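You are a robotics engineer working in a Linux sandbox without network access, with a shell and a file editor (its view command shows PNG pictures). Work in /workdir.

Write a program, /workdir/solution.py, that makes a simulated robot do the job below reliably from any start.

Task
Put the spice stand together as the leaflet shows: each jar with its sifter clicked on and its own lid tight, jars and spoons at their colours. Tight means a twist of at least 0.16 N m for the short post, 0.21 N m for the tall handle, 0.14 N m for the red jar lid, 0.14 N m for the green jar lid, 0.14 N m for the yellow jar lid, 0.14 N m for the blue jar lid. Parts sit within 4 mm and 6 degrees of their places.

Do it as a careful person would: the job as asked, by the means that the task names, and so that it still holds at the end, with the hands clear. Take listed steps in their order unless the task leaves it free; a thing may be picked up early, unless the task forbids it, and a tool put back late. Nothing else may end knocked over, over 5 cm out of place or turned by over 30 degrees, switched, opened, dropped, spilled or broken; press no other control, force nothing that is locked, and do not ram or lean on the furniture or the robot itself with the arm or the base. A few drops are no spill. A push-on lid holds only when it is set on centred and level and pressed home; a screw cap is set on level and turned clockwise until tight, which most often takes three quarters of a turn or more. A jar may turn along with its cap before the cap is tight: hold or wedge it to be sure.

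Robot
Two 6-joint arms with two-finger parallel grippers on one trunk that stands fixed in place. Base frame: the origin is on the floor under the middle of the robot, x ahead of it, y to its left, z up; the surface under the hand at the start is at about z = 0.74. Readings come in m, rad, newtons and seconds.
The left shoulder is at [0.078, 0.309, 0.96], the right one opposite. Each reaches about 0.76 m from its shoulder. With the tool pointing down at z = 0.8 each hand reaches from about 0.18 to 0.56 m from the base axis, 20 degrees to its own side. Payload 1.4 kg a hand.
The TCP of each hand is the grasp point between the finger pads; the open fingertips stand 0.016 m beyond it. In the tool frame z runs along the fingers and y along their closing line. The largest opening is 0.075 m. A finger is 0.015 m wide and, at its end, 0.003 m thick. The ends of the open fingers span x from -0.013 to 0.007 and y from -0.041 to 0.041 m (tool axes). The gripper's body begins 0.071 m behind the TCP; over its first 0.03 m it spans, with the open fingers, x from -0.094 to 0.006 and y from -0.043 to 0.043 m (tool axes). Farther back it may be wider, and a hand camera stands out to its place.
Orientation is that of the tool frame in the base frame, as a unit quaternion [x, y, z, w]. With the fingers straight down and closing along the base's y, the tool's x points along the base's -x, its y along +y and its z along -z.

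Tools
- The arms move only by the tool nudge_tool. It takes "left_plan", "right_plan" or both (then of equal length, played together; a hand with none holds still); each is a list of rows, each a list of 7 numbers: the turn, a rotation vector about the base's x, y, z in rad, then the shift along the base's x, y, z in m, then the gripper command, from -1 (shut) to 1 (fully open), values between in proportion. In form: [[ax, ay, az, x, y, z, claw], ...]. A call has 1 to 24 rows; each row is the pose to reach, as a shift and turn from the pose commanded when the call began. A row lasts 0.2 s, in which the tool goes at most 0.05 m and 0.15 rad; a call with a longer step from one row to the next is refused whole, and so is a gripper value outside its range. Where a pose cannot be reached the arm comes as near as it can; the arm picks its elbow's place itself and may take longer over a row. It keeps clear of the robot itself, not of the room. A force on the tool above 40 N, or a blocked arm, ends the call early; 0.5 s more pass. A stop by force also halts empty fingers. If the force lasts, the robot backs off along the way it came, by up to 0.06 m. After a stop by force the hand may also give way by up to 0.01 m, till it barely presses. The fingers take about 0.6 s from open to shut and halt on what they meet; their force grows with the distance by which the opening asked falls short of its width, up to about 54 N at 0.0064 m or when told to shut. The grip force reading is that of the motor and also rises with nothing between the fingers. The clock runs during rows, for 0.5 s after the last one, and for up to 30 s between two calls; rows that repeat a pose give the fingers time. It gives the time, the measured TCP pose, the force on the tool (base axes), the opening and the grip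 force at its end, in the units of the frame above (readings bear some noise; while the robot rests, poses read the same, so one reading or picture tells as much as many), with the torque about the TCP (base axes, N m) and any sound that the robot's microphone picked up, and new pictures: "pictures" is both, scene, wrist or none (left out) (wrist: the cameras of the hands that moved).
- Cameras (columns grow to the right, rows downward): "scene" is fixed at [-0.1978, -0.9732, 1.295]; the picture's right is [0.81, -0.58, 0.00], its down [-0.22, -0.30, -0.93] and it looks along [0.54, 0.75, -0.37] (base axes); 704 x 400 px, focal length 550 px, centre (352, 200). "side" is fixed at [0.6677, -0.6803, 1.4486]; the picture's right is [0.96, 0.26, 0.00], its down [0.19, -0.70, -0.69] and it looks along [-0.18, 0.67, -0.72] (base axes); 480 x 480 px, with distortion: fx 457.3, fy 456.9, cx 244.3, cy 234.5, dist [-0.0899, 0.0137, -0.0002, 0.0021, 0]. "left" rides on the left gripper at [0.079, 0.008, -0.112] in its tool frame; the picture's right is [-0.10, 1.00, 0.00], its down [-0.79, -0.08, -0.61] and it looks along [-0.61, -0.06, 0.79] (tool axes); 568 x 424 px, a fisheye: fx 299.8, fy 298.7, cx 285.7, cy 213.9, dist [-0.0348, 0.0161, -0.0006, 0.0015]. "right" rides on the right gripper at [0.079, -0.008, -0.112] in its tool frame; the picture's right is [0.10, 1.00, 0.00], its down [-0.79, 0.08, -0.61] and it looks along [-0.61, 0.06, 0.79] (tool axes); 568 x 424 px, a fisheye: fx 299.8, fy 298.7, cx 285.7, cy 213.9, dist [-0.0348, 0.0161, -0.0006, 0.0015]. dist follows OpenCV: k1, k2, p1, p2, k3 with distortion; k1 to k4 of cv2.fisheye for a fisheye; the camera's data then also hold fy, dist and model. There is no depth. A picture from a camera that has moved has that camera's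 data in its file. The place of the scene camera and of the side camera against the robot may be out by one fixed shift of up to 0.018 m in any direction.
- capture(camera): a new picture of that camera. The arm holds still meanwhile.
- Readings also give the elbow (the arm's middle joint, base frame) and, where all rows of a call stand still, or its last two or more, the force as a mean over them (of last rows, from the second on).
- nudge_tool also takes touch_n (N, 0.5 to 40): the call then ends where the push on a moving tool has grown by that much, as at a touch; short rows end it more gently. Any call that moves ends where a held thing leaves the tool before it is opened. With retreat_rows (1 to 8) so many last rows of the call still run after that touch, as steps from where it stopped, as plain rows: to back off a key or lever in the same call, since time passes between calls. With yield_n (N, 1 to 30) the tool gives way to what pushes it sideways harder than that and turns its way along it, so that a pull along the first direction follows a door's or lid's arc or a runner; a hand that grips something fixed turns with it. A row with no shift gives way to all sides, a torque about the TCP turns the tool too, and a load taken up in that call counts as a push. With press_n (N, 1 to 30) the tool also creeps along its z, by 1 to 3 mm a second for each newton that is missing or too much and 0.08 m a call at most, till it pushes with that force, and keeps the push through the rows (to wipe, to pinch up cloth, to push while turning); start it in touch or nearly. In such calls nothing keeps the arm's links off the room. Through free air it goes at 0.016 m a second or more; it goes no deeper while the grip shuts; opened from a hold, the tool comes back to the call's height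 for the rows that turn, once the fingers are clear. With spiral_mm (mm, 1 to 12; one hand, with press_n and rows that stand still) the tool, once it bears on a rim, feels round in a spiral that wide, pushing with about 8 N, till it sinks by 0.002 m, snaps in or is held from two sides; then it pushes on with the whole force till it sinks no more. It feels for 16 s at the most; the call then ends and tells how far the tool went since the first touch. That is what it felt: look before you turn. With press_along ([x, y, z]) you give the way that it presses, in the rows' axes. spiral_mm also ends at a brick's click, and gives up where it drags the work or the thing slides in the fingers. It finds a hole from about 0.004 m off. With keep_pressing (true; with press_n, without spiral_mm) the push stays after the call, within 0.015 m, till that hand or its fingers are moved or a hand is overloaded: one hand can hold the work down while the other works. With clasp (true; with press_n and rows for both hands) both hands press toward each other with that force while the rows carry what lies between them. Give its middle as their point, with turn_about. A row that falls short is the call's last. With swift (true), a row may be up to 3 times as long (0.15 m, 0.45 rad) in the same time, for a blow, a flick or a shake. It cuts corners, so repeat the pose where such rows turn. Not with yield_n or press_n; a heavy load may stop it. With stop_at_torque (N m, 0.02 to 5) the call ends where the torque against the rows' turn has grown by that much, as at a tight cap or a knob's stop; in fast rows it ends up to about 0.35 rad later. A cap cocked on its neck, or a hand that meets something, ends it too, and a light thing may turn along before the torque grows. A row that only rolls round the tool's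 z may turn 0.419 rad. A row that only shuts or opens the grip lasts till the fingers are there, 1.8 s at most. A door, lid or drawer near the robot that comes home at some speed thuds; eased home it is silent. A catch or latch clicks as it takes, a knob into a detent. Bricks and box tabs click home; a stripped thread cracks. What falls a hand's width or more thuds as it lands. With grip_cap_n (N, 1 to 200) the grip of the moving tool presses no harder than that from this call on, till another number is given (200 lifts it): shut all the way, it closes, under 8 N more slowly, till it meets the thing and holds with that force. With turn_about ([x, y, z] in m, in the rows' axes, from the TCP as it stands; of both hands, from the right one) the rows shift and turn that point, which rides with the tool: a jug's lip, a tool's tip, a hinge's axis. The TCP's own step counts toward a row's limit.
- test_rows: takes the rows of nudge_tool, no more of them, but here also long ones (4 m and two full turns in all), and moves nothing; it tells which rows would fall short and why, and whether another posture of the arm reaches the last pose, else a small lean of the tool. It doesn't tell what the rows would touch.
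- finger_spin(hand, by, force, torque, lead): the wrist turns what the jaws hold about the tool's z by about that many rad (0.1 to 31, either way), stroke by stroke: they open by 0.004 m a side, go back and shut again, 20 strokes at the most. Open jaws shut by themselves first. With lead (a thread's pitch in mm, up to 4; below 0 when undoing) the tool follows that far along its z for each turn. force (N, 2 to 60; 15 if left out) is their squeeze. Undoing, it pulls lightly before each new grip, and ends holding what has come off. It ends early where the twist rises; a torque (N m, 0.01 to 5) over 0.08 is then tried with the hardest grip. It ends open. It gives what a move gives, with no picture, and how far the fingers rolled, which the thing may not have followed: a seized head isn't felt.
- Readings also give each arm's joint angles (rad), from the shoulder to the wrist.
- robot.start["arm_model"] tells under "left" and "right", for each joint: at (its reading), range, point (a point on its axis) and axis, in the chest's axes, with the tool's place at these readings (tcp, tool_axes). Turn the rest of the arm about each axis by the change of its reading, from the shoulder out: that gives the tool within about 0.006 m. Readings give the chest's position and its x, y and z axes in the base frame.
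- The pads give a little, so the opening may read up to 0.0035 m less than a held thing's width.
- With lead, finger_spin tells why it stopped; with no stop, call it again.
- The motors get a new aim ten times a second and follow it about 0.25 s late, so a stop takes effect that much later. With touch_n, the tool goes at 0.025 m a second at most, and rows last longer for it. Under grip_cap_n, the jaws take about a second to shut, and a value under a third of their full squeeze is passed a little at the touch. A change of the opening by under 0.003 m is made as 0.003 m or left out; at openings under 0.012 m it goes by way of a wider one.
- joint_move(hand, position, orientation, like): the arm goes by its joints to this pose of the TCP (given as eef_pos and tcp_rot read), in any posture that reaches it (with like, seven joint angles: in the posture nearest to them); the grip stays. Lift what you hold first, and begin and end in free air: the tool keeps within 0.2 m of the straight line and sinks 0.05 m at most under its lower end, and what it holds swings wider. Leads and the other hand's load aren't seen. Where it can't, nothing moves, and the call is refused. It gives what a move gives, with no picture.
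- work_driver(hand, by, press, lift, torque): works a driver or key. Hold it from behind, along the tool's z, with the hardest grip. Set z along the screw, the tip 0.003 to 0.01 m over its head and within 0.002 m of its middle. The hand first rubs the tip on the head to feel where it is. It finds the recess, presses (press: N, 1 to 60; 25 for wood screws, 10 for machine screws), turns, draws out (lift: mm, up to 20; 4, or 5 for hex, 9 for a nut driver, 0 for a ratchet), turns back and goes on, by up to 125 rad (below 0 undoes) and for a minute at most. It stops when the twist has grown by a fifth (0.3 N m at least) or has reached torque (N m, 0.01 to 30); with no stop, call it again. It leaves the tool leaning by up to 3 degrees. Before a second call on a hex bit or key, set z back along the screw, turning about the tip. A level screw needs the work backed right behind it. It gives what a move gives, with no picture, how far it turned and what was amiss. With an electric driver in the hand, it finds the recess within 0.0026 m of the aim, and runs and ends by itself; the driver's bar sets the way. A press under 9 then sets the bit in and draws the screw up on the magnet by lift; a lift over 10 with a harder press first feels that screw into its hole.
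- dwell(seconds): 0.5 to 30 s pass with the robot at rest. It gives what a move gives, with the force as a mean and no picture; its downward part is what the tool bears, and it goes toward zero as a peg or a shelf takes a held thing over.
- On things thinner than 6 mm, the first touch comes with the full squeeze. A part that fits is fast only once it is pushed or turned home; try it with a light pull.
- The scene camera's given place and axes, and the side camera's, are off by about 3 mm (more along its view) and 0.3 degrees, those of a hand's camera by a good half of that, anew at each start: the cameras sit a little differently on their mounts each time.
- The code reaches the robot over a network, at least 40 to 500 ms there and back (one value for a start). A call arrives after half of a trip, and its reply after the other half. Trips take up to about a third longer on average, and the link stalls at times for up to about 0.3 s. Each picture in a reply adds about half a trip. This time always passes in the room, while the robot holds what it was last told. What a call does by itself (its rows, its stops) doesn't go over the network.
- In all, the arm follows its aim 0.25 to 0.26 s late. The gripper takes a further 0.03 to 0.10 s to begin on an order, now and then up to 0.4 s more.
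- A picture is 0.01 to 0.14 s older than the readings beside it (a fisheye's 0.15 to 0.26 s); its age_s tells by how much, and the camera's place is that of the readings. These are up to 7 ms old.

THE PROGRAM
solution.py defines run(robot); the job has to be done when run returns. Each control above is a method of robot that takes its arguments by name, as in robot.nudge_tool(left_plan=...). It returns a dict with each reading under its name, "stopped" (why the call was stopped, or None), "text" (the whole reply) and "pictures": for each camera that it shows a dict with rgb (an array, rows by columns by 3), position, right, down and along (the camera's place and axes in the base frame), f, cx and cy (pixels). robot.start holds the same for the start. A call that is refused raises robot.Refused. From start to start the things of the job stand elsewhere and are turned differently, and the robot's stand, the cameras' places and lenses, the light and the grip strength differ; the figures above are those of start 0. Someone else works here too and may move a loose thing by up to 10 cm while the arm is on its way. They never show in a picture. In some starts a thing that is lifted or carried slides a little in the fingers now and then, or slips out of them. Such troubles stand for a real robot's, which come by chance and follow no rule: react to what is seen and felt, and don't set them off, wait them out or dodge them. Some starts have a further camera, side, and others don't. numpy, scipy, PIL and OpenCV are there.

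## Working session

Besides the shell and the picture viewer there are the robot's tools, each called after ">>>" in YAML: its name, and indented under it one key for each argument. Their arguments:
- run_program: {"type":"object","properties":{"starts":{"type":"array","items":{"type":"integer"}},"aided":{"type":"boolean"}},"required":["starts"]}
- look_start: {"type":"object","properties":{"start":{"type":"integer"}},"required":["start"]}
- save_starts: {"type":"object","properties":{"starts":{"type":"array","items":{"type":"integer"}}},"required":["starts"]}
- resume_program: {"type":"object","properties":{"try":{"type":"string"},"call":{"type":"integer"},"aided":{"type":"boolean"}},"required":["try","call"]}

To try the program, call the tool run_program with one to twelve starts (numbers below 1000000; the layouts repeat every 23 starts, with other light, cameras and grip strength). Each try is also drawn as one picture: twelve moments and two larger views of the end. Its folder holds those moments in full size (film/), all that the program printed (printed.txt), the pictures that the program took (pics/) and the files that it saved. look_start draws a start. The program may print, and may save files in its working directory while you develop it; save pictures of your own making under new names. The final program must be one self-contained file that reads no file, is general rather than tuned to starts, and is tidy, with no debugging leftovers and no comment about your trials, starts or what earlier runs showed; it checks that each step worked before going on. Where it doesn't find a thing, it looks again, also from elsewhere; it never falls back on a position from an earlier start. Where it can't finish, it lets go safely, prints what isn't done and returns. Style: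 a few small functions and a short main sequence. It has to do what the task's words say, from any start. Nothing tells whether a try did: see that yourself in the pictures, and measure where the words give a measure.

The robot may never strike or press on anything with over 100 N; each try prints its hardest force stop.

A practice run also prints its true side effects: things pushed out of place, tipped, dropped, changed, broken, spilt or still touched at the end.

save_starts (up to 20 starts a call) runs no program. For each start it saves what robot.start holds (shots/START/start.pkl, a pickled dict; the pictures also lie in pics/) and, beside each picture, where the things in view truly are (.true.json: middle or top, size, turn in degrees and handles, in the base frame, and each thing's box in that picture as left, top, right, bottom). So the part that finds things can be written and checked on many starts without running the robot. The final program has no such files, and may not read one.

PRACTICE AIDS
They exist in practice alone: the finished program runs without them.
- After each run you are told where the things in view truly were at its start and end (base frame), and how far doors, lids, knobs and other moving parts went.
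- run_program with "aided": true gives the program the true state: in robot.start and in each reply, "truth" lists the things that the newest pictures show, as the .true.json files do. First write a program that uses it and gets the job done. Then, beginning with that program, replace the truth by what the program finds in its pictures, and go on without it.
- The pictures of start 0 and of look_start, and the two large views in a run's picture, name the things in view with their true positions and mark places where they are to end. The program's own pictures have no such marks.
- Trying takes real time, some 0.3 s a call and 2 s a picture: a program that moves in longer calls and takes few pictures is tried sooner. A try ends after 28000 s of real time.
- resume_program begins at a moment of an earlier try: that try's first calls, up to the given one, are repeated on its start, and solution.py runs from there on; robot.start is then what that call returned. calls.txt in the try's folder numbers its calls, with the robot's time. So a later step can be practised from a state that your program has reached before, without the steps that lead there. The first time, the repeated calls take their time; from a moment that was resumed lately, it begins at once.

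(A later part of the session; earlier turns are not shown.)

```bash
cd /workdir && wc -l src/*
```

```text
   141 src/a_geometry.py
   213 src/b_parts.py
   163 src/c_vision.py
   303 src/d_scene.py
   154 src/e_arm.py
   458 src/f_plan.py
   321 src/g_hands.py
   310 src/h_job.py
  2063 total
```

```bash
cd /workdir && cat src/h_job.py
```

```text
# ---------------------------------------------------------------- joining the parts

Thread = namedtuple("Thread", "tight pitch grip")
THREADS = {"post": Thread(0.16, 1.25 * MM, 50), "handle": Thread(0.21, 1.25 * MM, 50), "lid": Thread(0.14, 4 * MM, 60)}
SUNFLOWER = polar(np.sqrt(np.arange(16)), 2.4 * np.arange(16))


class Fitter(Cell):
    """Sets parts into their seats, screws them tight and clicks them home."""

    def probe(self, arm, over, spacing):
        """Dabs the held part onto its seat at one spot after another, till it goes in."""
        part = arm.load
        (rim, rest, slack, push), foot, drift = FITS[part.kind], part.local[:3, 3], np.zeros(3)

        def spot():
            return (inv(part.place) @ part.pose)[:3, 3]

        def bear(spots, shares):
            if arm.push(over(np.array(spots)), np.outer(shares, -push * Z), foot):
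                raise Trouble(f"the {part.name} meets something")

        for aside in SUNFLOWER * spacing:
            hop = [aside + drift + (rim + rise * MM) * Z for rise in (5, 5, 5, 3.5, 2, 0.5, -1, -2)]
            bear([spot() * [1, 1, 0] + hop[0] * Z, *hop], [0, 0, 0, 0, 0, 0, 0.2, 0.6, 1])
            drift += 0.3 * (aside - spot()) * [1, 1, 0]
            step = 4 * MM
            while spot()[2] < rim - 1.3 * MM:
                rim, level = spot()[2], spot() * [0.5, 0.5, 0]
                bear(level + np.outer(np.linspace(rim, max(rim - step, rest - 2 * MM), 4), Z), np.ones(4))
                step = min(2 * step, 12 * MM)
            rim = spot()[2]
            if rim < rest + slack:
                return True
        return False

    def insert(self, arm):
        """Lowers the held part into its seat, and lets go of it there."""
        part = arm.load
        mouth, rest, slack, _ = FITS[part.kind]
        tool = self.spin_for(arm, part.place @ shift(rest * Z), mouth - rest + 0.015)

        def over(spot):
            return part.place @ shift(spot) @ self.fitted(arm, tool)

        self.descend(arm, part, lambda: over((mouth + 0.015) * Z))
        for hand in self.arms:
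            hand.snapped = False
        for k, spacing in enumerate((0.55, 0.8, 1.0, 0.7, 1.2, 0.9)):
            arm.glide(over((mouth + 6 * MM) * Z), 0.3)
            self.check_load(arm)
            arm.settle(over((mouth + 4 * MM) * Z), part.local[:3, 3], 1.2 * MM)
            entered = self.probe(arm, over, spacing * MM)
            self.scene.jostle(part)
            seen = self.check_load(arm)
            arm.relax()
            miss = (inv(part.place) @ part.pose)[:3, 3]
            if entered and seen >= 0.4 - 0.1 * k and norm(miss[:2]) < 4 * MM and miss[2] < (rest + slack + mouth) / 2:
                break
        else:
            raise Trouble(f"the {part.name} does not enter its seat")
        rest *= part.kind != "spoon"
        yaw = about(Z, rotvec(inv(part.place) @ part.pose)[2] * (not part.round))
        self.scene.put(part, part.place @ shift(rest * Z) @ yaw, part.holder, sigma(1.5, 6, 0.6, 2))
        part.seated = True
        self.let_go(arm, arm.width)
        if not self.sits(arm, part, min(rest + slack + 3 * MM, mouth - 1.5 * MM)):
            part.seated = False
            raise Trouble(f"the {part.name} does not sit in its place")

    def sits(self, arm, part, height):
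        """Whether pictures, if need be from several sides, show a part level in its seat and under this height."""
        def good():
            miss = inv(part.seat) @ part.local
            return miss[2, 3] < height and norm(miss[:2, 3]) < 5 * MM and miss[2, 2] > np.cos(6 * DEG)

        seen = self.look(arm, part)
        if seen < 0.5 or not good():
            self.scene.loosen(part, sigma(1.5, 5, 0.8, 2.5))
            seen = max(seen, self.inspect(part, good))
        if seen < 0.3:
            part.seated, part.lost = False, True
        return part.seated and good()

    def wind(self, arm, part, tool, span, reserve):
        """Turns the gripped part clockwise by up to this angle. Gives the angle reached, and whether the part has
        stood up to the torque that makes it tight, with a reserve for the friction in the joints."""
        (tight, pitch, _), press = THREADS[part.kind], PRESSES[part.kind]
        angles = np.arange(0, span + 8 * DEG, 0.5 * DEG)
        sinks = np.minimum(angles * pitch / (2 * np.pi), max((part.local - part.seat)[2, 3], 0))
        path = part.pose @ shift(np.outer(-sinks, Z)) @ about(Z, -angles) @ tool
        point, end = apply(inv(tool), tool[2, 3] * Z), len(path) - 16

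        def reached():
            return norm(rotvec(inv(path) @ arm.pose)).argmin()

        def holds():
            for _ in range(2):
                if arm.push(path[[min(reached() + 5, len(path) - 1)]], -press * Z, point):
                    raise Trouble(f"the {part.name} cannot be turned")
                if arm.moment(part.middle) < 0.6 * tight + 0.05:
                    return False
            return arm.moment(part.middle) > tight + reserve

        firm = holds()
        for _ in range(8):
            if firm or reached() > end - 12:
                break
            stopped = arm.push(path[reached():end + 1:14][:22], -press * Z, point, stop_at_torque=0.13)
            firm = (stopped or arm.moment(part.middle) > tight) and holds()
        part.local = part.local @ shift(-sinks[reached()] * Z)
        return angles[reached()], firm

    def screw(self, part):
        """Turns a part clockwise, stroke by stroke, till it is tight. A lid is pressed down hard meanwhile,
        so that its jar stays put."""
        arm, tool, width, span, cost = self.planner.stroke(part)
        if cost == np.inf:
            raise Trouble(f"no hand can turn the {part.name}")
        self.reach_for(arm, part, tool, width)
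        opening, thread, turned = arm.opening, THREADS[part.kind], 0
        length = FITS[part.kind].rest / thread.pitch * 2 * np.pi
        for _ in range(int((length + 3 * np.pi) / span) + 3):
            arm.settle(part.pose @ tool, within=1.3 * MM)
            arm.jaws(0, thread.grip)
            if abs(arm.gap - width) > 4.5 * MM:
                raise Trouble(f"the {part.name} is not gripped well")
            angle, firm = self.wind(arm, part, tool, span, 0.1 if turned < length + np.pi else 0.06)
            turned += angle
            arm.relax()
            arm.jaws(opening)
            self.scene.jostle(part)
            if firm:
                self.let_go(arm, width)
                if self.sits(arm, part, 3 * MM):
                    return
                break
            back = np.linspace(-angle, 0, int(angle / (7 * DEG)) + 2)
            arm.drive(ik(arm.side, part.pose @ about(Z, back) @ tool)[0], 1)
            self.look(arm, part)
        raise Trouble(f"the {part.name} does not go down tight")

    def press(self, part):
        """Presses on a sifter with the shut fingertips, harder and harder, till it is heard to snap home."""
        arm, tool, _, _, cost = self.planner.stroke(part, "press", [0])
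        if cost == np.inf:
            raise Trouble(f"no hand can press on the {part.name}")
        arm.jaws(0, GRIPS["press"][3])
        self.descend(arm, part, lambda: part.pose @ shift(0.02 * Z) @ tool)
        arm.settle(part.pose @ shift(0.004 * Z) @ tool, 16 * MM * Z, 1.3 * MM)
        for force in (3, 14, 20, 25, 30, 34, 38, 42):
            if arm.push([part.pose @ tool], -force * Z, 16 * MM * Z) or arm.snapped or norm(arm.force) > 34:
                break
        arm.relax()
        arm.glide(shift(0.03 * Z) @ arm.pose)
        arm.jaws(OPEN)
        self.scene.jostle(part)

    def click(self, part):
        """Clicks a sifter home. One that stays silent under two different presses has to be set on anew."""
        for tried in range(3):
            if any(arm.snapped for arm in self.arms):
                self.scene.put(part, part.place, part.holder, sigma(1, 0, 0.3, 1))
                return
            if tried < 2:
                self.press(part)
                self.planner.whim += 2
        part.seated = False
        raise Trouble(f"the {part.name} does not click")


# ---------------------------------------------------------------- the job

class Job(Fitter):
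    """Follows the leaflet part by part, and starts a part anew where something goes wrong."""

    def next_move(self, part):
        """The next move that brings a part nearer to its seat, and whether it ends there."""
        mouth, rest, *_ = FITS[part.kind]
        for yaws in self.planner.facings() if part.kind == "plate" else [[0]]:
            seats = [shift(part.seat[:3, 3]) @ about(Z, yaw) for yaw in yaws]
            goals = [part.holder.pose @ seat @ shift(rest * Z) for seat in seats]
            if move := self.planner.next_move(part, goals, mouth - rest + 0.015):
                for seat, goal in zip(seats, goals):
                    if move.goal is goal:
                        part.seat = seat
                        return move, True
                return move, False
        raise Trouble(f"no hand can bring the {part.name} to its place")

    def fetch(self, part):
        """Gets a part into a hand that can seat it, clearing the way and changing the grip as needed."""
        for _ in range(8):
            if self.stale or not (part.found and part.holder.found):
                self.search()
            if not (part.found and part.holder.found):
                raise Trouble(f"the {part.name} or its place is not in sight")
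            move, last = self.next_move(part)
            if last:
                self.pick(move)
                return move.arm
            self.carry_out(move)
        raise Trouble(f"the {part.name} gets no nearer to its place")

    def berth(self):
        """Slides a base that stands too far off for the work to where the hands reach all round it."""
        for _ in range(8):
            if self.stale or not self.scene.base.found:
                self.search()
            if not self.scene.base.found or remoteness(self.scene.base.middle) < 0.465:
                return
            if not (move := self.planner.berth()):
                raise Trouble("the base cannot be brought nearer")
            self.carry_out(move)

    def make_room(self, parts):
        """Moves aside those parts that could not be picked up from where they lie once the stand is built."""
        base, planner = self.scene.base, self.planner
        for _ in range(10):
            if self.stale:
                self.search()
            hemmed = [part for part in parts if base.found and part.found and part.loose and planner.hemmed(part, part.pose)]
            moves = (planner.clearing(part, [(base.middle, base.radius + 0.03)], 0) for part in hemmed)
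            if not (move := next(filter(None, moves), None)):
                return
            self.carry_out(move)

    def mount(self, part):
        if not part.seated:
            self.insert(self.fetch(part))
        if self.stale:
            self.search()
        if part.kind in THREADS:
            self.screw(part)
        elif part.kind == "sifter":
            self.click(part)
        part.done = True

    def free(self, arm):
        """Gets a hand out of touch with everything."""
        arm.reset()
        arm.bias *= 0
        if arm.load and arm.gap < arm.width - 5 * MM:
            arm.load.lost, arm.load, self.stale = True, None, True
        if not arm.load and arm.opening == 0:
            arm.jaws(min(arm.gap + 2 * PLAY, OPEN))
        for _ in range(4):
            if self.planner.gap(arm, arm.joints[None], arm.gap)[0] < 0.012:
                exits = shift(np.outer([0.02, 0.012, 0], Z)) @ arm.pose @ shift(np.outer([0, -0.012, -0.02], Z))
                q, spare = ik(arm.side, exits)
                arm.glide(exits[(self.planner.gap(arm, q, arm.gap) - (spare < 0)).argmax()], 0.3)

    def recover(self):
        """Frees the hands, finds what has moved, and puts down what is held."""
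        for arm in self.arms:
            self.free(arm)
        if self.stale:
            self.search()
        for arm in self.arms:
            if arm.load:
                spots = self.planner.spots(arm.load, [(self.scene.base.middle, 0.1)], 8)
                spots.insert(0 if arm.origin[2, 3] < TABLE + 0.03 else len(spots), arm.origin)
                self.set_down(arm, min(spots, key=lambda spot: self.spins(arm, spot, 0.03)[1].min() // 3))
        self.upset = False

    def attempt(self, step, *parts):
        """Tries a step several times, each time in a somewhat different way."""
        self.suspects = set()
        for k in range(7):
            self.planner.whim = 0.5 * k
            try:
                if self.upset:
                    self.recover()
                return step(*parts)
            except (Trouble, self.robot.Refused) as trouble:
                print(trouble)
                self.upset = True
        return None

    def ready(self, part):
        """Whether all that has to come before a part is done."""
        before = [other for step in self.scene.steps for other in step if other.holder is part.holder]
        return (part.holder.done or part.holder is self.scene.base) and all(
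            other.done for other in before[:before.index(part)] if other.kind in ("plate", "sifter"))

    def ease(self, part):
        """How hard it is to take a part as things lie; the easiest goes first."""
        return self.planner.holds(part, part.pose).min() if part.found else np.inf

    def park(self):
        for arm in self.arms:
            arm.opening = OPEN
            self.travel(arm, lookout(arm, *PARK))


def run(robot):
    job = Job(robot)
    job.attempt(job.survey)
    job.attempt(job.berth)
    for k, step in enumerate(job.scene.steps):
        job.attempt(job.make_room, sum(job.scene.steps[k + 1:], []))
        waiting = [part for part in step if job.ready(part)]
        while waiting:
            waiting.sort(key=job.ease)
            job.attempt(job.mount, waiting.pop(0))
    job.attempt(job.park)
    missing = [part.name for step in job.scene.steps for part in step if not part.done]
    print("Not done: " + ", ".join(missing) if missing else "The spice stand is put together.")
```

```bash
cd /workdir && cat src/f_plan.py
```

```text
# ---------------------------------------------------------------- planning

SHELF_FRONT, SHELF_TOP = 0.16, 0.86      # the robot's own stand
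SKY = TABLE + JAR_TOP + 0.015            # over this height nothing that lies loose can be met
AROUND = (0, 15, 28, 36, 44, 53, 65, 77, 90, 105, 120, 131, 138, 145)
GRIPS = {   # places along the axis as (height, radius, cost), the tool's tilts, depths of the pads, grip force
    "base": ([(23, 3.9, 0)], (0, 15, 30, 42), (12,), 50),
    "post": ([(6, 13.5, 1.5), (13, 13.5, 0.3), (21, 13.5, 0), (30, 13.5, 0), (53, 3.9, 1.5)], AROUND, (15, 9, 3), 40),
    "handle": ([(7, 11, 1.5), (36, 7.4, 0.2), (46, 7.4, 0), (56, 7.3, 0), (84, 15, 1)], AROUND, (13, 8, 3), 40),
    "plate": ([(16, 9.7, 0)], (0, 12, 24, 36, 46), (11,), 45),
    "jar": ([(45, 23, 1), (64, 23, 0), (86, 18, 0.6)], (0, 12, 24, 35, 45, 55, 66, 78), (11, 6), 30),
    "sifter": ([(5, 18.5, 0)], (0, 10, 20, 30, 40), (13.5, 12), 25),
    "lid": ([(12, 22.9, 0)], (0, 10, 20, 30, 40, 48), (14, 11, 8), 35),
    "spoon": ([(58, 5.25, 0)], (48, 55, 62, 69, 76, 90), (15, 13, 11), 30),
    "press": ([(8.7, 0, 0)], (0, 10, 20, 30, 40), (16, 17, 18, 19), 40)}
SPINS = about(Z, circle(24))
PLAY = 5 * MM        # the least room beside each open finger
Grips = namedtuple("Grips", "tools widths costs points blind")
Move = namedtuple("Move", "arm part grip tool goal")
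Stroke = namedtuple("Stroke", "arm tool width span cost")
Fit = namedtuple("Fit", "mouth rest slack push")    # heights over its seat where a part enters and where it is let go
FITS = {"post": Fit(12 * MM, 5 * MM, 4 * MM, 2), "plate": Fit(20 * MM, 0, 5 * MM, 0.5),
        "handle": Fit(12 * MM, 5 * MM, 4 * MM, 2), "jar": Fit(48 * MM, 0, 6 * MM, 1.5),
        "sifter": Fit(6 * MM, 1.5 * MM, 2 * MM, 1.5), "lid": Fit(18.7 * MM, 5.5 * MM, 7 * MM, 1.5),
        "spoon": Fit(62 * MM, 15 * MM, 10 * MM, 0.3)}
PRESSES = {"post": 3, "handle": 3, "sifter": 30, "lid": 25}     # newtons downward while a part is worked


def blindness(part, tool, width):
    """The cost of seeing little of a tall part, above all of its lower half, when it is held so."""
    eye = apply(tool, EYE)
    points = part.shape.outline(eye)[:, :3]
    points = points[~hidden(points, eye, part.shape.rods) & ~screened(points, eye, tool, width)]
    lower = (points[:, 2] < part.height / 2).sum()
    return 0 if part.height < 0.05 else 3 * max(1 - lower / 20, 0) ** 2 if len(points) > 17 else np.inf


@cache
def grips(kind, colour, use=None):
    """The ways to hold a part: tool poses in its frame, by grip and by spin about the gripped axis."""
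    part, (places, tilts, depths, _) = Part(kind, colour), GRIPS[use or kind]
    part.parent = namedtuple("Origin", "pose")(np.eye(4))
    tilts = {*(-t for t in tilts), *(t for t in tilts if kind != "spoon" or t > 65)}    # or the fingers meet its bowl
    rows = []
    for centre in SOCKETS.values() if kind == "plate" else [np.zeros(3)]:
        for height, radius, cost in places:
            for tilt in sorted(tilts):
                for depth in depths:
                    point = centre + height * MM * Z
                    tools = shift(point) @ SPINS @ tool_pose(np.zeros(3), 0, tilt * DEG) @ shift(-depth * MM * Z)
                    balls = hand_balls(0, 2 * radius * MM)
                    gap = (part.distance(apply(tools, balls[:, :3])) - balls[:, 3]).min(1)
                    costs = np.where(gap > -0.4 * MM, cost + 0.004 * depth ** 2, np.inf)
                    if np.isfinite(costs).any():
                        rows.append((tools, 2 * radius * MM, costs, point, [blindness(part, tools[0], 2 * radius * MM)]))
    return Grips(*map(np.array, zip(*rows)))


def patch(parts):
    """The borders of the piece of table on which these parts lie."""
    points = np.vstack([apply(part.pose, part.shape.skin) for part in parts])[:, :2].astype(np.float32)
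    return ConvexHull(cv2.approxPolyDP(cv2.convexHull(points), 0.004, True)[:, 0]).equations


def remoteness(points):
    """How far points lie from the nearer shoulder, seen from above."""
    return np.min([norm((points - shoulder(side))[..., :2]) for side in (1, -1)], 0)


def outside(borders, points):
    return points[..., :2] @ borders[:, :2].T + borders[:, 2]


def own_gap(side, centres, radii):
    """How far balls keep from the robot's shelf, the arm's mount and the other arm where it is parked."""
    shelf = np.maximum(centres[..., 0] - SHELF_FRONT, centres[..., 2] - SHELF_TOP)
    mount = np.maximum(norm((centres - shoulder(side))[..., :2]) - 0.06, centres[..., 2] - 1.0)
    other = norm(centres - [0.22, -0.34 * side, 1.08]) - 0.135
    return (np.min([shelf, mount, other], 0) - radii).min(-1) - 0.005


def aim_gap(arm, q, opening, press=0):
    """The same for the pose that has to be commanded to get these joint angles and this push downward.
    The robot also stops where a joint stays too far behind its aim."""
    ahead = -press * GIVE * jacobian(arm.side, q, fk(arm.side, q)[..., :3, 3])[..., 2, :] if press else 0 * q
    q = q - arm.error[:6] + ahead
    return np.min([own_gap(arm.side, *arm_balls(arm.side, q, opening)) - 0.004 - 0.0002 * press,
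                   margin(q) + 0.02, 0.34 - np.abs(ahead).max(-1)], 0)


class Planner:
    """Finds holds, free spots and ways that keep the arms clear of everything. Only the patch of table
    within the hull is known to be free."""

    def __init__(self, scene):
        self.scene, self.hull, self.taboo = scene, np.array([[0, 0, -1.0]]), []
        self.random, self.whim, self.ghosts = np.random.default_rng(0), 0, []

    def fixed_gap(self, arm, centres, radii):
        """How far balls keep from the table, from what may stand around the patch, and from the robot."""
        height, beyond = centres[..., 2] - self.scene.table.pose[2, 3], outside(self.hull, centres) - 0.025
        slope = (height[..., None] - 1.7 * beyond) / 2
        around = np.where(self.hull[:, 0] > 0.35, slope, np.maximum(slope, height[..., None] - 0.045)).min(-1)
        room = np.minimum(np.where(beyond.max(-1) > 0, around, 1), height) - radii
        return np.minimum(room.min(-1), own_gap(arm.side, centres, radii))

    @staticmethod
    def part_gaps(parts, centres, radii):
        """How far balls keep from each of the parts, up to 25 mm."""
        gaps = np.full((*centres.shape[:-2], len(parts)), 0.025)
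        low, high = centres.min(-2) - 0.07, centres.max(-2) + 0.07
        for k, part in enumerate(parts):
            close = ((low < part.middle + part.reach) & (high > part.middle - part.reach)).all(-1)
            points = centres[close]
            near = norm(points - part.middle) < part.reach + radii + 0.025
            gap = np.full(near.shape, np.inf)
            gap[near] = part.distance(points[near])
            gaps[close, k] = np.minimum((gap - radii).min(-1), 0.025)
        return gaps

    @staticmethod
    def balls(arm, q, opening):
        """Centres and radii of the arm and its load."""
        centres, radii = arm_balls(arm.side, q, opening)
        if not arm.load:
            return centres, radii
        skin = apply(fk(arm.side, q) @ arm.load.local, arm.load.shape.skin)
        return np.concatenate([centres, skin], -2), np.r_[radii, np.zeros(skin.shape[-2])]

    def gap(self, arm, q, opening):
        """How far the arm and its load keep from everything."""
        centres, radii = self.balls(arm, q, opening)
        gaps = self.part_gaps([part for part in self.scene.known if part is not arm.load], centres, radii)
        return np.min([self.fixed_gap(arm, centres, radii), aim_gap(arm, q, opening), gaps.min(-1, initial=1)], 0)

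    def depth(self, arm, q):
        """How far the arm or its load reaches down under the SKY."""
        centres, radii = self.balls(arm, q, OPEN)
        return np.maximum(SKY - (centres[..., 2] - radii).min(-1), 0)

    def shortfall(self, arm, tools, widths):
        """How far back from these tool poses the hand has to stay for its open fingers to clear the table."""
        tips = hand_balls(arm.side, widths + 2 * PLAY)[..., np.r_[0:3, len(FINGER):len(FINGER) + 3], :]
        low = (apply(tools, tips[..., :3])[..., 2] - tips[..., 3]).min(-1) - self.scene.table.pose[2, 3]
        return np.maximum(1 * MM - low, 0) / np.maximum(-tools[..., 2, 2], 0.2)

    def rate(self, arm, part, tools, widths, rise, clearing=5, press=0, leeway=0):
        """The cost of having the hand on a part at these tool poses; each loose part in the way adds to it."""
        ways = np.stack([tools, tools @ shift(-0.025 * Z), tools @ shift(-0.06 * Z), shift(rise * Z) @ tools], 1)
        q, spare = ik(arm.side, ways)
        others = [other for other in self.scene.known if other is not part] + self.ghosts
        costs = np.full(len(tools), np.inf)
        ok = np.flatnonzero(spare.min(1) > 0.07 - 13 * leeway)
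        ok = ok[self.fixed_gap(arm, *arm_balls(arm.side, q[ok, 0], widths[ok])) > -0.3 * MM - leeway]
        for way, force in ((0, 0), (2, 0), (0, press))[:3 if press else 2]:
            ok = ok[aim_gap(arm, q[ok, way], widths[ok] + 2 * PLAY * (not force), force) > -leeway]
        centres, radii = arm_balls(arm.side, q[ok], widths[ok, None] + 2 * PLAY)
        body = slice(2 * len(FINGER), None)
        fixed = self.fixed_gap(arm, centres[..., body, :], radii[body]).min(1)
        gaps = self.part_gaps(others, centres, radii).min(1)
        blocked = (gaps < 0.5 * MM - leeway) & np.array([other.loose for other in others], bool)
        least = np.minimum(fixed, np.where(blocked, 1, gaps).min(1, initial=1))
        costs[ok] = (np.where(least > 0.5 * MM - leeway, 0, np.inf) + np.maximum(1 - least / 0.008, 0) ** 2
                     + np.where(blocked, clearing, 0).sum(1) + 6 * np.maximum(0.3 - spare[ok].min(1), 0)
                     + 0.8 * (1 + tools[ok, 2, 2]) + 3 * tools[ok, 2, 1] ** 2
                     + (self.shortfall(arm, tools[ok], widths[ok]) / (3 * MM)) ** 2)
        return costs

    def holds(self, part, pose, rise=0.03, clearing=5, use=None, press=0):
        """The cost of each arm, grip and spin on a part at this pose."""
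        ways = grips(part.kind, part.colour, use)
        own = ways.costs
        if part.spins(pose) and part.parent is not part.holder:
            own = np.broadcast_to(own.min(1, keepdims=True), own.shape)
        costs = np.full((2, *own.shape), np.inf)
        grip, spin = np.nonzero(np.isfinite(own))
        for k, arm in enumerate(self.scene.arms):
            tools = pose @ ways.tools[grip, spin]
            costs[k, grip, spin] = self.rate(arm, part, tools, ways.widths[grip], rise, clearing, press)
        others = [other for other in self.scene.known if other is not part]
        skin = apply(pose, part.shape.skin)
        crowding = 1 - self.part_gaps(others, skin[None], np.zeros(len(skin))).min(initial=0.025) / 0.025
        return costs + own / 2 + crowding + self.whim * self.random.random((2, len(own), 1))

    def stroke(self, part, use=None, spans=range(2, 16)):
        """The hold that best works a seated part, and the clockwise angle by which it can turn it at a time."""
        ways = grips(part.kind, part.colour, use)
        costs = self.holds(part, part.pose, 0.005, np.inf, use, PRESSES[part.kind]) + 8 * (1 + ways.tools[..., 2, 2])
        costs[:, ways.widths < ways.widths.max()] = np.inf
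        worst = np.maximum.accumulate([np.roll(costs, step, 2) for step in range(16)])
        total = np.array([worst[span] + 20 / max(span, 1) for span in spans])
        span, arm, grip, spin = np.unravel_index(total.argmin(), total.shape)
        return Stroke(self.scene.arms[arm], ways.tools[grip, spin], ways.widths[grip], spans[span] * 15 * DEG, total.min())

    def facings(self):
        """The turns of the plate on its post that best let the hands work at all lids and sockets,
        even if it ends up turned a little more or less."""
        model = Planner(Scene(self.scene.arms))
        scene, model.hull, yaws, costs = model.scene, self.hull, circle(24)[:6], []
        scene.put(scene.base, self.scene.post.pose @ inv(scene.post.seat), self.scene.table, np.zeros(6))
        for yaw in yaws:
            scene.plate.seat = shift(POST_TOP * Z) @ about(Z, yaw)
            for part in sum(scene.steps[:-1], []):
                scene.put(part, part.place, part.holder, np.zeros(6))
            works = [model.stroke(lid).cost for lid in scene.lids]
            works += [2 * model.holds(s, s.place @ shift(FITS["spoon"].rest * Z), 0.06, np.inf).min() for s in scene.spoons]
            costs.append(np.minimum(works, 50).sum())
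        return yaws[np.argsort(costs + 0.25 * (np.roll(costs, 1) + np.roll(costs, -1))), None] + circle(4)

    def hemmed(self, part, pose):
        """Whether the stand, once it is built, will keep the hands from a part that they could take here now."""
        stand = Part("stand")
        stand.parent, self.ghosts = self.scene.base, [stand]
        later = self.holds(part, pose).min()
        self.ghosts = []
        return later == np.inf and self.holds(part, pose).min() < np.inf

    def room(self, part, avoid):
        """How far each point of the GRID keeps from the other parts, the circles to avoid and the patch's borders."""
        free = (outside(self.hull, GRID).max(-1) < 0.02).astype(np.uint8)
        for other in self.scene.known:
            if other is not part:
                cv2.fillConvexPoly(free, cv2.convexHull(cells(apply(other.pose, other.shape.skin))), 0)
        for centre, radius in [*avoid, *self.taboo]:
            cv2.circle(free, cells(centre).tolist(), int(radius / CELL), 0, -1)
        return CELL * cv2.distanceTransform(free, cv2.DIST_L2, 5)

    def spots(self, part, avoid, count=5, turns=6):
        """Poses in which a part could wait on the table: the roomiest few for each way to stand or lie."""
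        room, poses = np.minimum(self.room(part, avoid) - part.radius, 0.06), []
        awkward = 0.4 * np.maximum(np.abs(remoteness(GRID) - 0.4) - 0.06, 0)
        rests = [part.rest(False)] * (part.kind != "spoon")
        if part.long or part.lying:
            rests += [about(Z, yaw) @ part.rest(True) for yaw in circle(turns) + 0.2 + self.whim]
        for rest in rests:
            axis = apply(rest, np.outer(np.linspace(0, part.height, 5), Z))[:, :2]
            least = np.min([np.roll(room, steps, (0, 1)) for steps in np.rint(-axis / CELL).astype(int)], 0)
            merit = np.where(least > 0.01, least - awkward, -1)
            for _ in range(count):
                if merit.max() > -1:
                    point = GRID.reshape(-1, 3)[merit.argmax()]
                    merit[norm(GRID - point) < 0.06] = -1
                    poses.append(self.scene.table.spot(point) @ rest)
        return poses

    def route(self, part, goals, rise, avoid):
        """The cheapest chain of picks and set-downs that brings a part to one of the goals."""
        def node(pose, rise=0.03):
            costs = self.holds(part, pose, rise)
            puts = costs + ways.blind if pose[2, 2] > 0.7 else costs
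            return pose, costs, puts.min(2, keepdims=True) if part.spins(pose) else puts

        def cost(chain):
            return sum(3 + (a[1] + b[2]).min() for a, b in zip(chain, chain[1:]))

        def cheapest(chains):
            return min(chains, key=cost)

        ways, moves = grips(part.kind, part.colour), []
        rolls = np.arange(3 if part.round and part.lying else 1) * 5 * DEG
        first = min(map(node, part.pose @ about(Z, rolls)), key=lambda start: start[1].min())
        ends = [node(goal, rise) for goal in goals]
        chain = cheapest([[first, end] for end in ends])
        for excess, count, turns in ((6.5, 5, 6), (20, 12, 12)):
            if cost(chain) > excess + first[1].min() + min(end[2].min() for end in ends):
                stops = [stop for stop in map(node, self.spots(part, avoid, count, turns)) if stop[1].min() < np.inf]
                tails = [cheapest([[stop, end] for end in ends]) for stop in stops]
                tails += [cheapest([[stop, *tail] for tail in tails]) for stop in stops]
                chain = cheapest([chain] + [[first, *tail] for tail in tails])
        if not np.isfinite(cost(chain)):
            return []
        for a, b in zip(chain, chain[1:]):
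            arm, grip, spin = np.unravel_index((a[1] + b[2]).argmin(), a[1].shape)
            last = b[1][arm, grip].argmin() if part.spins(b[0]) else spin
            tools = np.stack([a[0] @ ways.tools[grip, spin], b[0] @ ways.tools[grip, last]])
            moves.append((Move(self.scene.arms[arm], part, grip, inv(part.pose) @ tools[0], b[0]), tools))
        return moves

    def clearing(self, blocker, avoid, depth):
        """The next move that takes a part out of the way."""
        spots = self.spots(blocker, avoid, 4 if blocker.lying else 6) if depth < 2 else []
        spots = [spot for spot in spots if not self.hemmed(blocker, spot)] or spots
        return self.next_move(blocker, spots, 0.03, avoid, depth + 1) if spots else None

    def unblock(self, moves, rise, avoid, depth):
        """The first of these moves, or, where a part is in their way, the move that clears it."""
        base, blockers = self.scene.base, []
        avoid = [*avoid, (base.middle, base.radius + 0.022)]
        for move, tools in moves:
            arm, part = move.arm, move.part
            others = [other for other in self.scene.known if other is not part and other.loose]
            width = 0 if move.grip is None else grips(part.kind, part.colour).widths[move.grip] + 2 * PLAY
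            q = ik(arm.side, np.vstack([tools, shift(rise * Z) @ tools, *(tools @ shift(-s * Z) for s in (0.025, 0.06))]))[0]
            gaps = self.part_gaps(others, *arm_balls(arm.side, q, width)).min(0)
            blockers += [other for other, gap in zip(others, gaps) if gap < 0.5 * MM]
            centres, radii = arm_balls(arm.side, q, OPEN)
            avoid += [(c, r) for row in centres for c, r in zip(row, radii) if c[2] - r < SKY]
            avoid.append((apply(move.goal, part.height / 2 * Z), part.reach))
        return self.clearing(blockers[0], avoid, depth) if blockers else moves[0][0]

    def next_move(self, part, goals, rise, avoid=(), depth=0):
        """The first move on a part's way to one of the goals: its own, or that of a part in the way."""
        base = self.scene.base
        if moves := self.route(part, goals, rise, [*avoid, (base.middle, base.radius + 0.022)]):
            return self.unblock(moves, rise, avoid, depth)
        return self.pull(part) if remoteness(part.middle) > 0.62 and part.kind != "jar" else None

    def berth(self):
        """The next move that brings the base within easy reach: its own, or that of a part in its way."""
        base, others = self.scene.base, [part for part in self.scene.known if part is not self.scene.base]
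        points = GRID[::3, ::3].reshape(-1, 3)
        points = points[(remoteness(points) < 0.44) & (points[:, 0] > 0.375) & (outside(self.hull, points).max(-1) < -0.06)]
        steps = (points - base.middle) * [1, 1, 0]
        lanes = base.middle + np.linspace(0, 1, 6)[:, None] * steps[:, None]
        gaps = np.array([norm((lanes[:, :, None] - apply(part.pose, part.shape.skin))[..., :2]).min(-1) for part in others])
        blocked = gaps.min(-1) < np.minimum(gaps[..., 0] - 0.004, base.radius + 0.022)
        costs = 25 * norm(steps) + [{"plate": 99, "jar": 1.5}.get(part.kind, 1) for part in others] @ blocked
        best = (costs + self.whim * self.random.random(len(costs))).argmin()
        avoid = [(point, base.radius + 0.025) for point in lanes[best]]
        if blocked[:, best].any():
            moves = (self.clearing(others[k], avoid, 0) for k in np.flatnonzero(blocked[:, best]))
            return next(filter(None, moves), None)
        goal, ways = shift(steps[best]) @ base.pose, grips("base", None)
        costs = self.holds(base, base.pose, 0.005) + self.holds(base, goal, 0.005)
        k, grip, spin = np.unravel_index(costs.argmin(), costs.shape)
        move = Move(self.scene.arms[k], base, grip, ways.tools[grip, spin], goal)
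        return self.unblock([(move, np.stack([base.pose, goal]) @ move.tool)], 0.005, avoid, 0)

    def pull(self, part):
        """A move that draws a far part nearer, with the shut fingertips bearing on its top."""
        yaw, pitch, roll = (a.ravel() * DEG for a in np.meshgrid(
            [-15, 0, 15], [35, 45, 55, 62, 67, 72], [-105, -90, -60, 0, 60, 90, 105]))
        height, radius, _ = np.array(min(GRIPS[part.kind][0], key=lambda place: place[2])) * MM
        top = apply(part.pose, height * Z) + radius * Z if part.lying else apply(part.pose, part.height * Z)
        best, least = None, np.inf
        for arm in self.scene.arms:
            back = unit((shoulder(arm.side) - part.middle) * [1, 1, 0])
            spot = top + 0.003 * Z
            tools = tool_pose(spot, np.arctan2(-back[1], -back[0]) + yaw, pitch, roll) @ shift(-14.5 * MM * Z)
            ways = np.stack([tools, shift(0.015 * Z) @ tools, shift(0.05 * back) @ tools], 1)
            q, spare = ik(arm.side, ways)
            centres, radii = arm_balls(arm.side, q, 0)
            others = [other for other in self.scene.known if other is not part]
            blocked = self.part_gaps(others, centres, radii).min(1) < 0.003
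            costs = (blocked @ [99 if other.seated or other.kind == "base" else 5 for other in others]
                     + 10 * np.maximum(0.2 - spare.min(1), 0) + pitch + np.abs(yaw) + self.whim * self.random.random(len(yaw)))
            costs[(spare.min(1) < 0.02) | (self.fixed_gap(arm, centres, radii).min(1) < 0.002)] = np.inf
            if costs.min() < min(least, 99):
                k, least = costs.argmin(), costs.min()
                best = Move(arm, part, None, inv(part.pose) @ tools[k], shift(0.05 * back) @ part.pose), ways[k]
        return best and self.unblock([best], 0.015, [], 0)

    def vantages(self, part, count, arms=None):
        """Arms and tool poses that show a part closely, each from another side."""
        yaw, pitch, roll, back = (a.ravel() for a in np.meshgrid(
            [-0.6, 0, 0.6], [0, 0.35, 0.7, 1.0], [-1.6, -0.8, 0, 0.8, 1.6], [0.09, 0.12, 0.15, 0.19, 0.23]))
        options = []
        for arm in arms or self.scene.arms:
            heading = np.arctan2(*(part.middle - shoulder(arm.side))[1::-1])
            tools = tool_pose(part.middle, heading + yaw, pitch, roll) @ shift(np.outer(-back, Z))
            q, spare = ik(arm.side, tools)
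            q = q[spare > 0.12]
            for tool in fk(arm.side, q[(self.gap(arm, q, OPEN) > 0.02) & (self.depth(arm, q) == 0)]):
                eye = apply(tool, EYE)
                covered = hidden(apply(part.pose, part.shape.skin), eye, self.scene.rods(but=part)).mean()
                options.append([norm(eye - part.middle) / 0.08 + 6 * covered, unit(eye - part.middle), arm, tool])
        chosen = []
        while options and len(chosen) < count:
            _, sight, *place = min(options, key=lambda option: option[0])
            chosen.append(place)
            for option in options:
                option[0] += 4 * max(option[1] @ sight, 0) ** 2
        return chosen

    def descent(self, arm, tool):
        """Heights over a pose from which to look on the way down: first from the SKY, then from the pose."""
        rises = np.arange(0.02, self.depth(arm, ik(arm.side, tool)[0]) + 0.015, 0.01)
        q, spare = ik(arm.side, shift(np.outer(rises, Z)) @ tool)
        clear = self.gap(arm, q, arm.gap if arm.load else arm.opening) > 0.008
        return [*rises[(spare > 0.07) & clear][-1:], 0]


class Way:
    """A way for an arm to the joint angles in end that leads over or round everything, and keeps a jar upright."""

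    def __init__(self, planner, arm, end):
        self.planner, self.arm, self.ends = planner, arm, np.array([arm.joints, end])
        self.opening = arm.gap if arm.load else arm.opening
        self.jar = arm.load and arm.load.kind == "jar" and not arm.load.lying
        self.tools, self.rooms = fk(arm.side, self.ends), planner.gap(arm, self.ends, self.opening)
        self.limits = LIMITS.T + [[0.06, 0.06, 0.36, 0.06, 0.06, 0.06], [-0.06] * 6]
        self.clearance = 0.018

    def solve(self, tools):
        return np.clip(ik(self.arm.side, tools)[0], *self.limits)

    def level(self, q):
        """The nearest joint angles that hold the jar upright."""
        if not self.jar:
            return q
        tools = fk(self.arm.side, q)
        axes = (tools @ self.arm.load.local)[..., :3, 2]
        return self.solve(frame(turn(np.cross(axes, Z)) @ tools[..., :3, :3], tools[..., :3, 3]))

    def leg(self, a, b):
        rows = int(stride(*fk(self.arm.side, np.array([a, b]))) / (0.55 if self.arm.load else 0.72) + 1)
        return np.vstack([a, self.level(np.linspace(a, b, 2 * rows + 1)[1:-1]), b])

    def free(self, *corners):
        """Whether the arm keeps its distance along these corners; near an end it keeps what it has there."""
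        path = np.vstack([self.leg(a, b) for a, b in zip(corners, corners[1:])])
        tools = fk(self.arm.side, path)
        if self.jar and ((tools @ self.arm.load.local)[:, 2, 2].min() < np.cos(15 * DEG)
                         or stride(tools[:-1], tools[1:]).max() > 1):
            return False
        gone = np.array([stride(end, tools) for end in self.tools])
        needed = np.minimum(self.clearance, (self.rooms[:, None] + self.clearance / 3 * gone).min(0) - 0.002)
        return (self.planner.gap(self.arm, path, self.opening) >= needed).all()

    def hop(self):
        """The lowest free way that goes up, across and down, if need be by the arm's own side."""
        A, B = self.tools
        across = stride(shift((B - A)[2, 3] * Z) @ A, B) > 1
        ups, downs = np.array([0, 0.03, 0.06, 0.1, 0.15]) + across * self.planner.depth(self.arm, self.ends)[:, None]
        aside = tool_pose([0.33, 0.2 * self.arm.side, 1.04], -0.35 * self.arm.side, 0.3)
        for via in ([], [aside]):
            for up, down in sorted(((a, b) for a in ups for b in downs), key=sum):
                tools = [shift(up * Z) @ A] * int(up > 0) + via + [shift(down * Z) @ B] * int(down > 0)
                if self.free(*(corners := [self.ends[0], *map(self.solve, tools), self.ends[1]])):
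                    return corners
        return None

    def wander(self):
        """Grows a tree of free legs from each end, till the two can be joined."""
        random, trees = self.planner.random, [[[q]] for q in self.ends]
        bounds = np.clip([self.ends.min(0) - 0.6, self.ends.max(0) + 0.6], *self.limits)
        for k in range(800):
            aim, own = random.uniform(*bounds), k % 2
            branch = min(trees[own], key=lambda b: norm(b[-1] - aim))
            branch = [*branch, self.level(branch[-1] + random.uniform(0.08, 0.6) * unit(aim - branch[-1]))]
            if self.free(*branch[-2:]):
                trees[own].append(branch)
                mate = min(trees[1 - own], key=lambda b: norm(b[-1] - branch[-1]))
                if self.free(branch[-1], mate[-1]):
                    return self.shorten(mate + branch[::-1] if own else branch + mate[::-1])
        return None

    def shorten(self, corners):
        k = next((k for k in range(len(corners) - 1, 1, -1) if self.free(corners[0], corners[k])), 1)
        return corners[:1] + self.shorten(corners[k:]) if len(corners) > 1 else corners

    def path(self):
        for self.clearance, search in ((0.018, self.hop), (0.012, self.hop), (0.015, self.wander), (0.006, self.wander)):
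            if corners := search():
                return np.vstack([self.leg(a, b)[::2] for a, b in zip(corners, corners[1:])])[1:]
        raise Trouble(f"no free way for the {self.arm.hand} arm")
```

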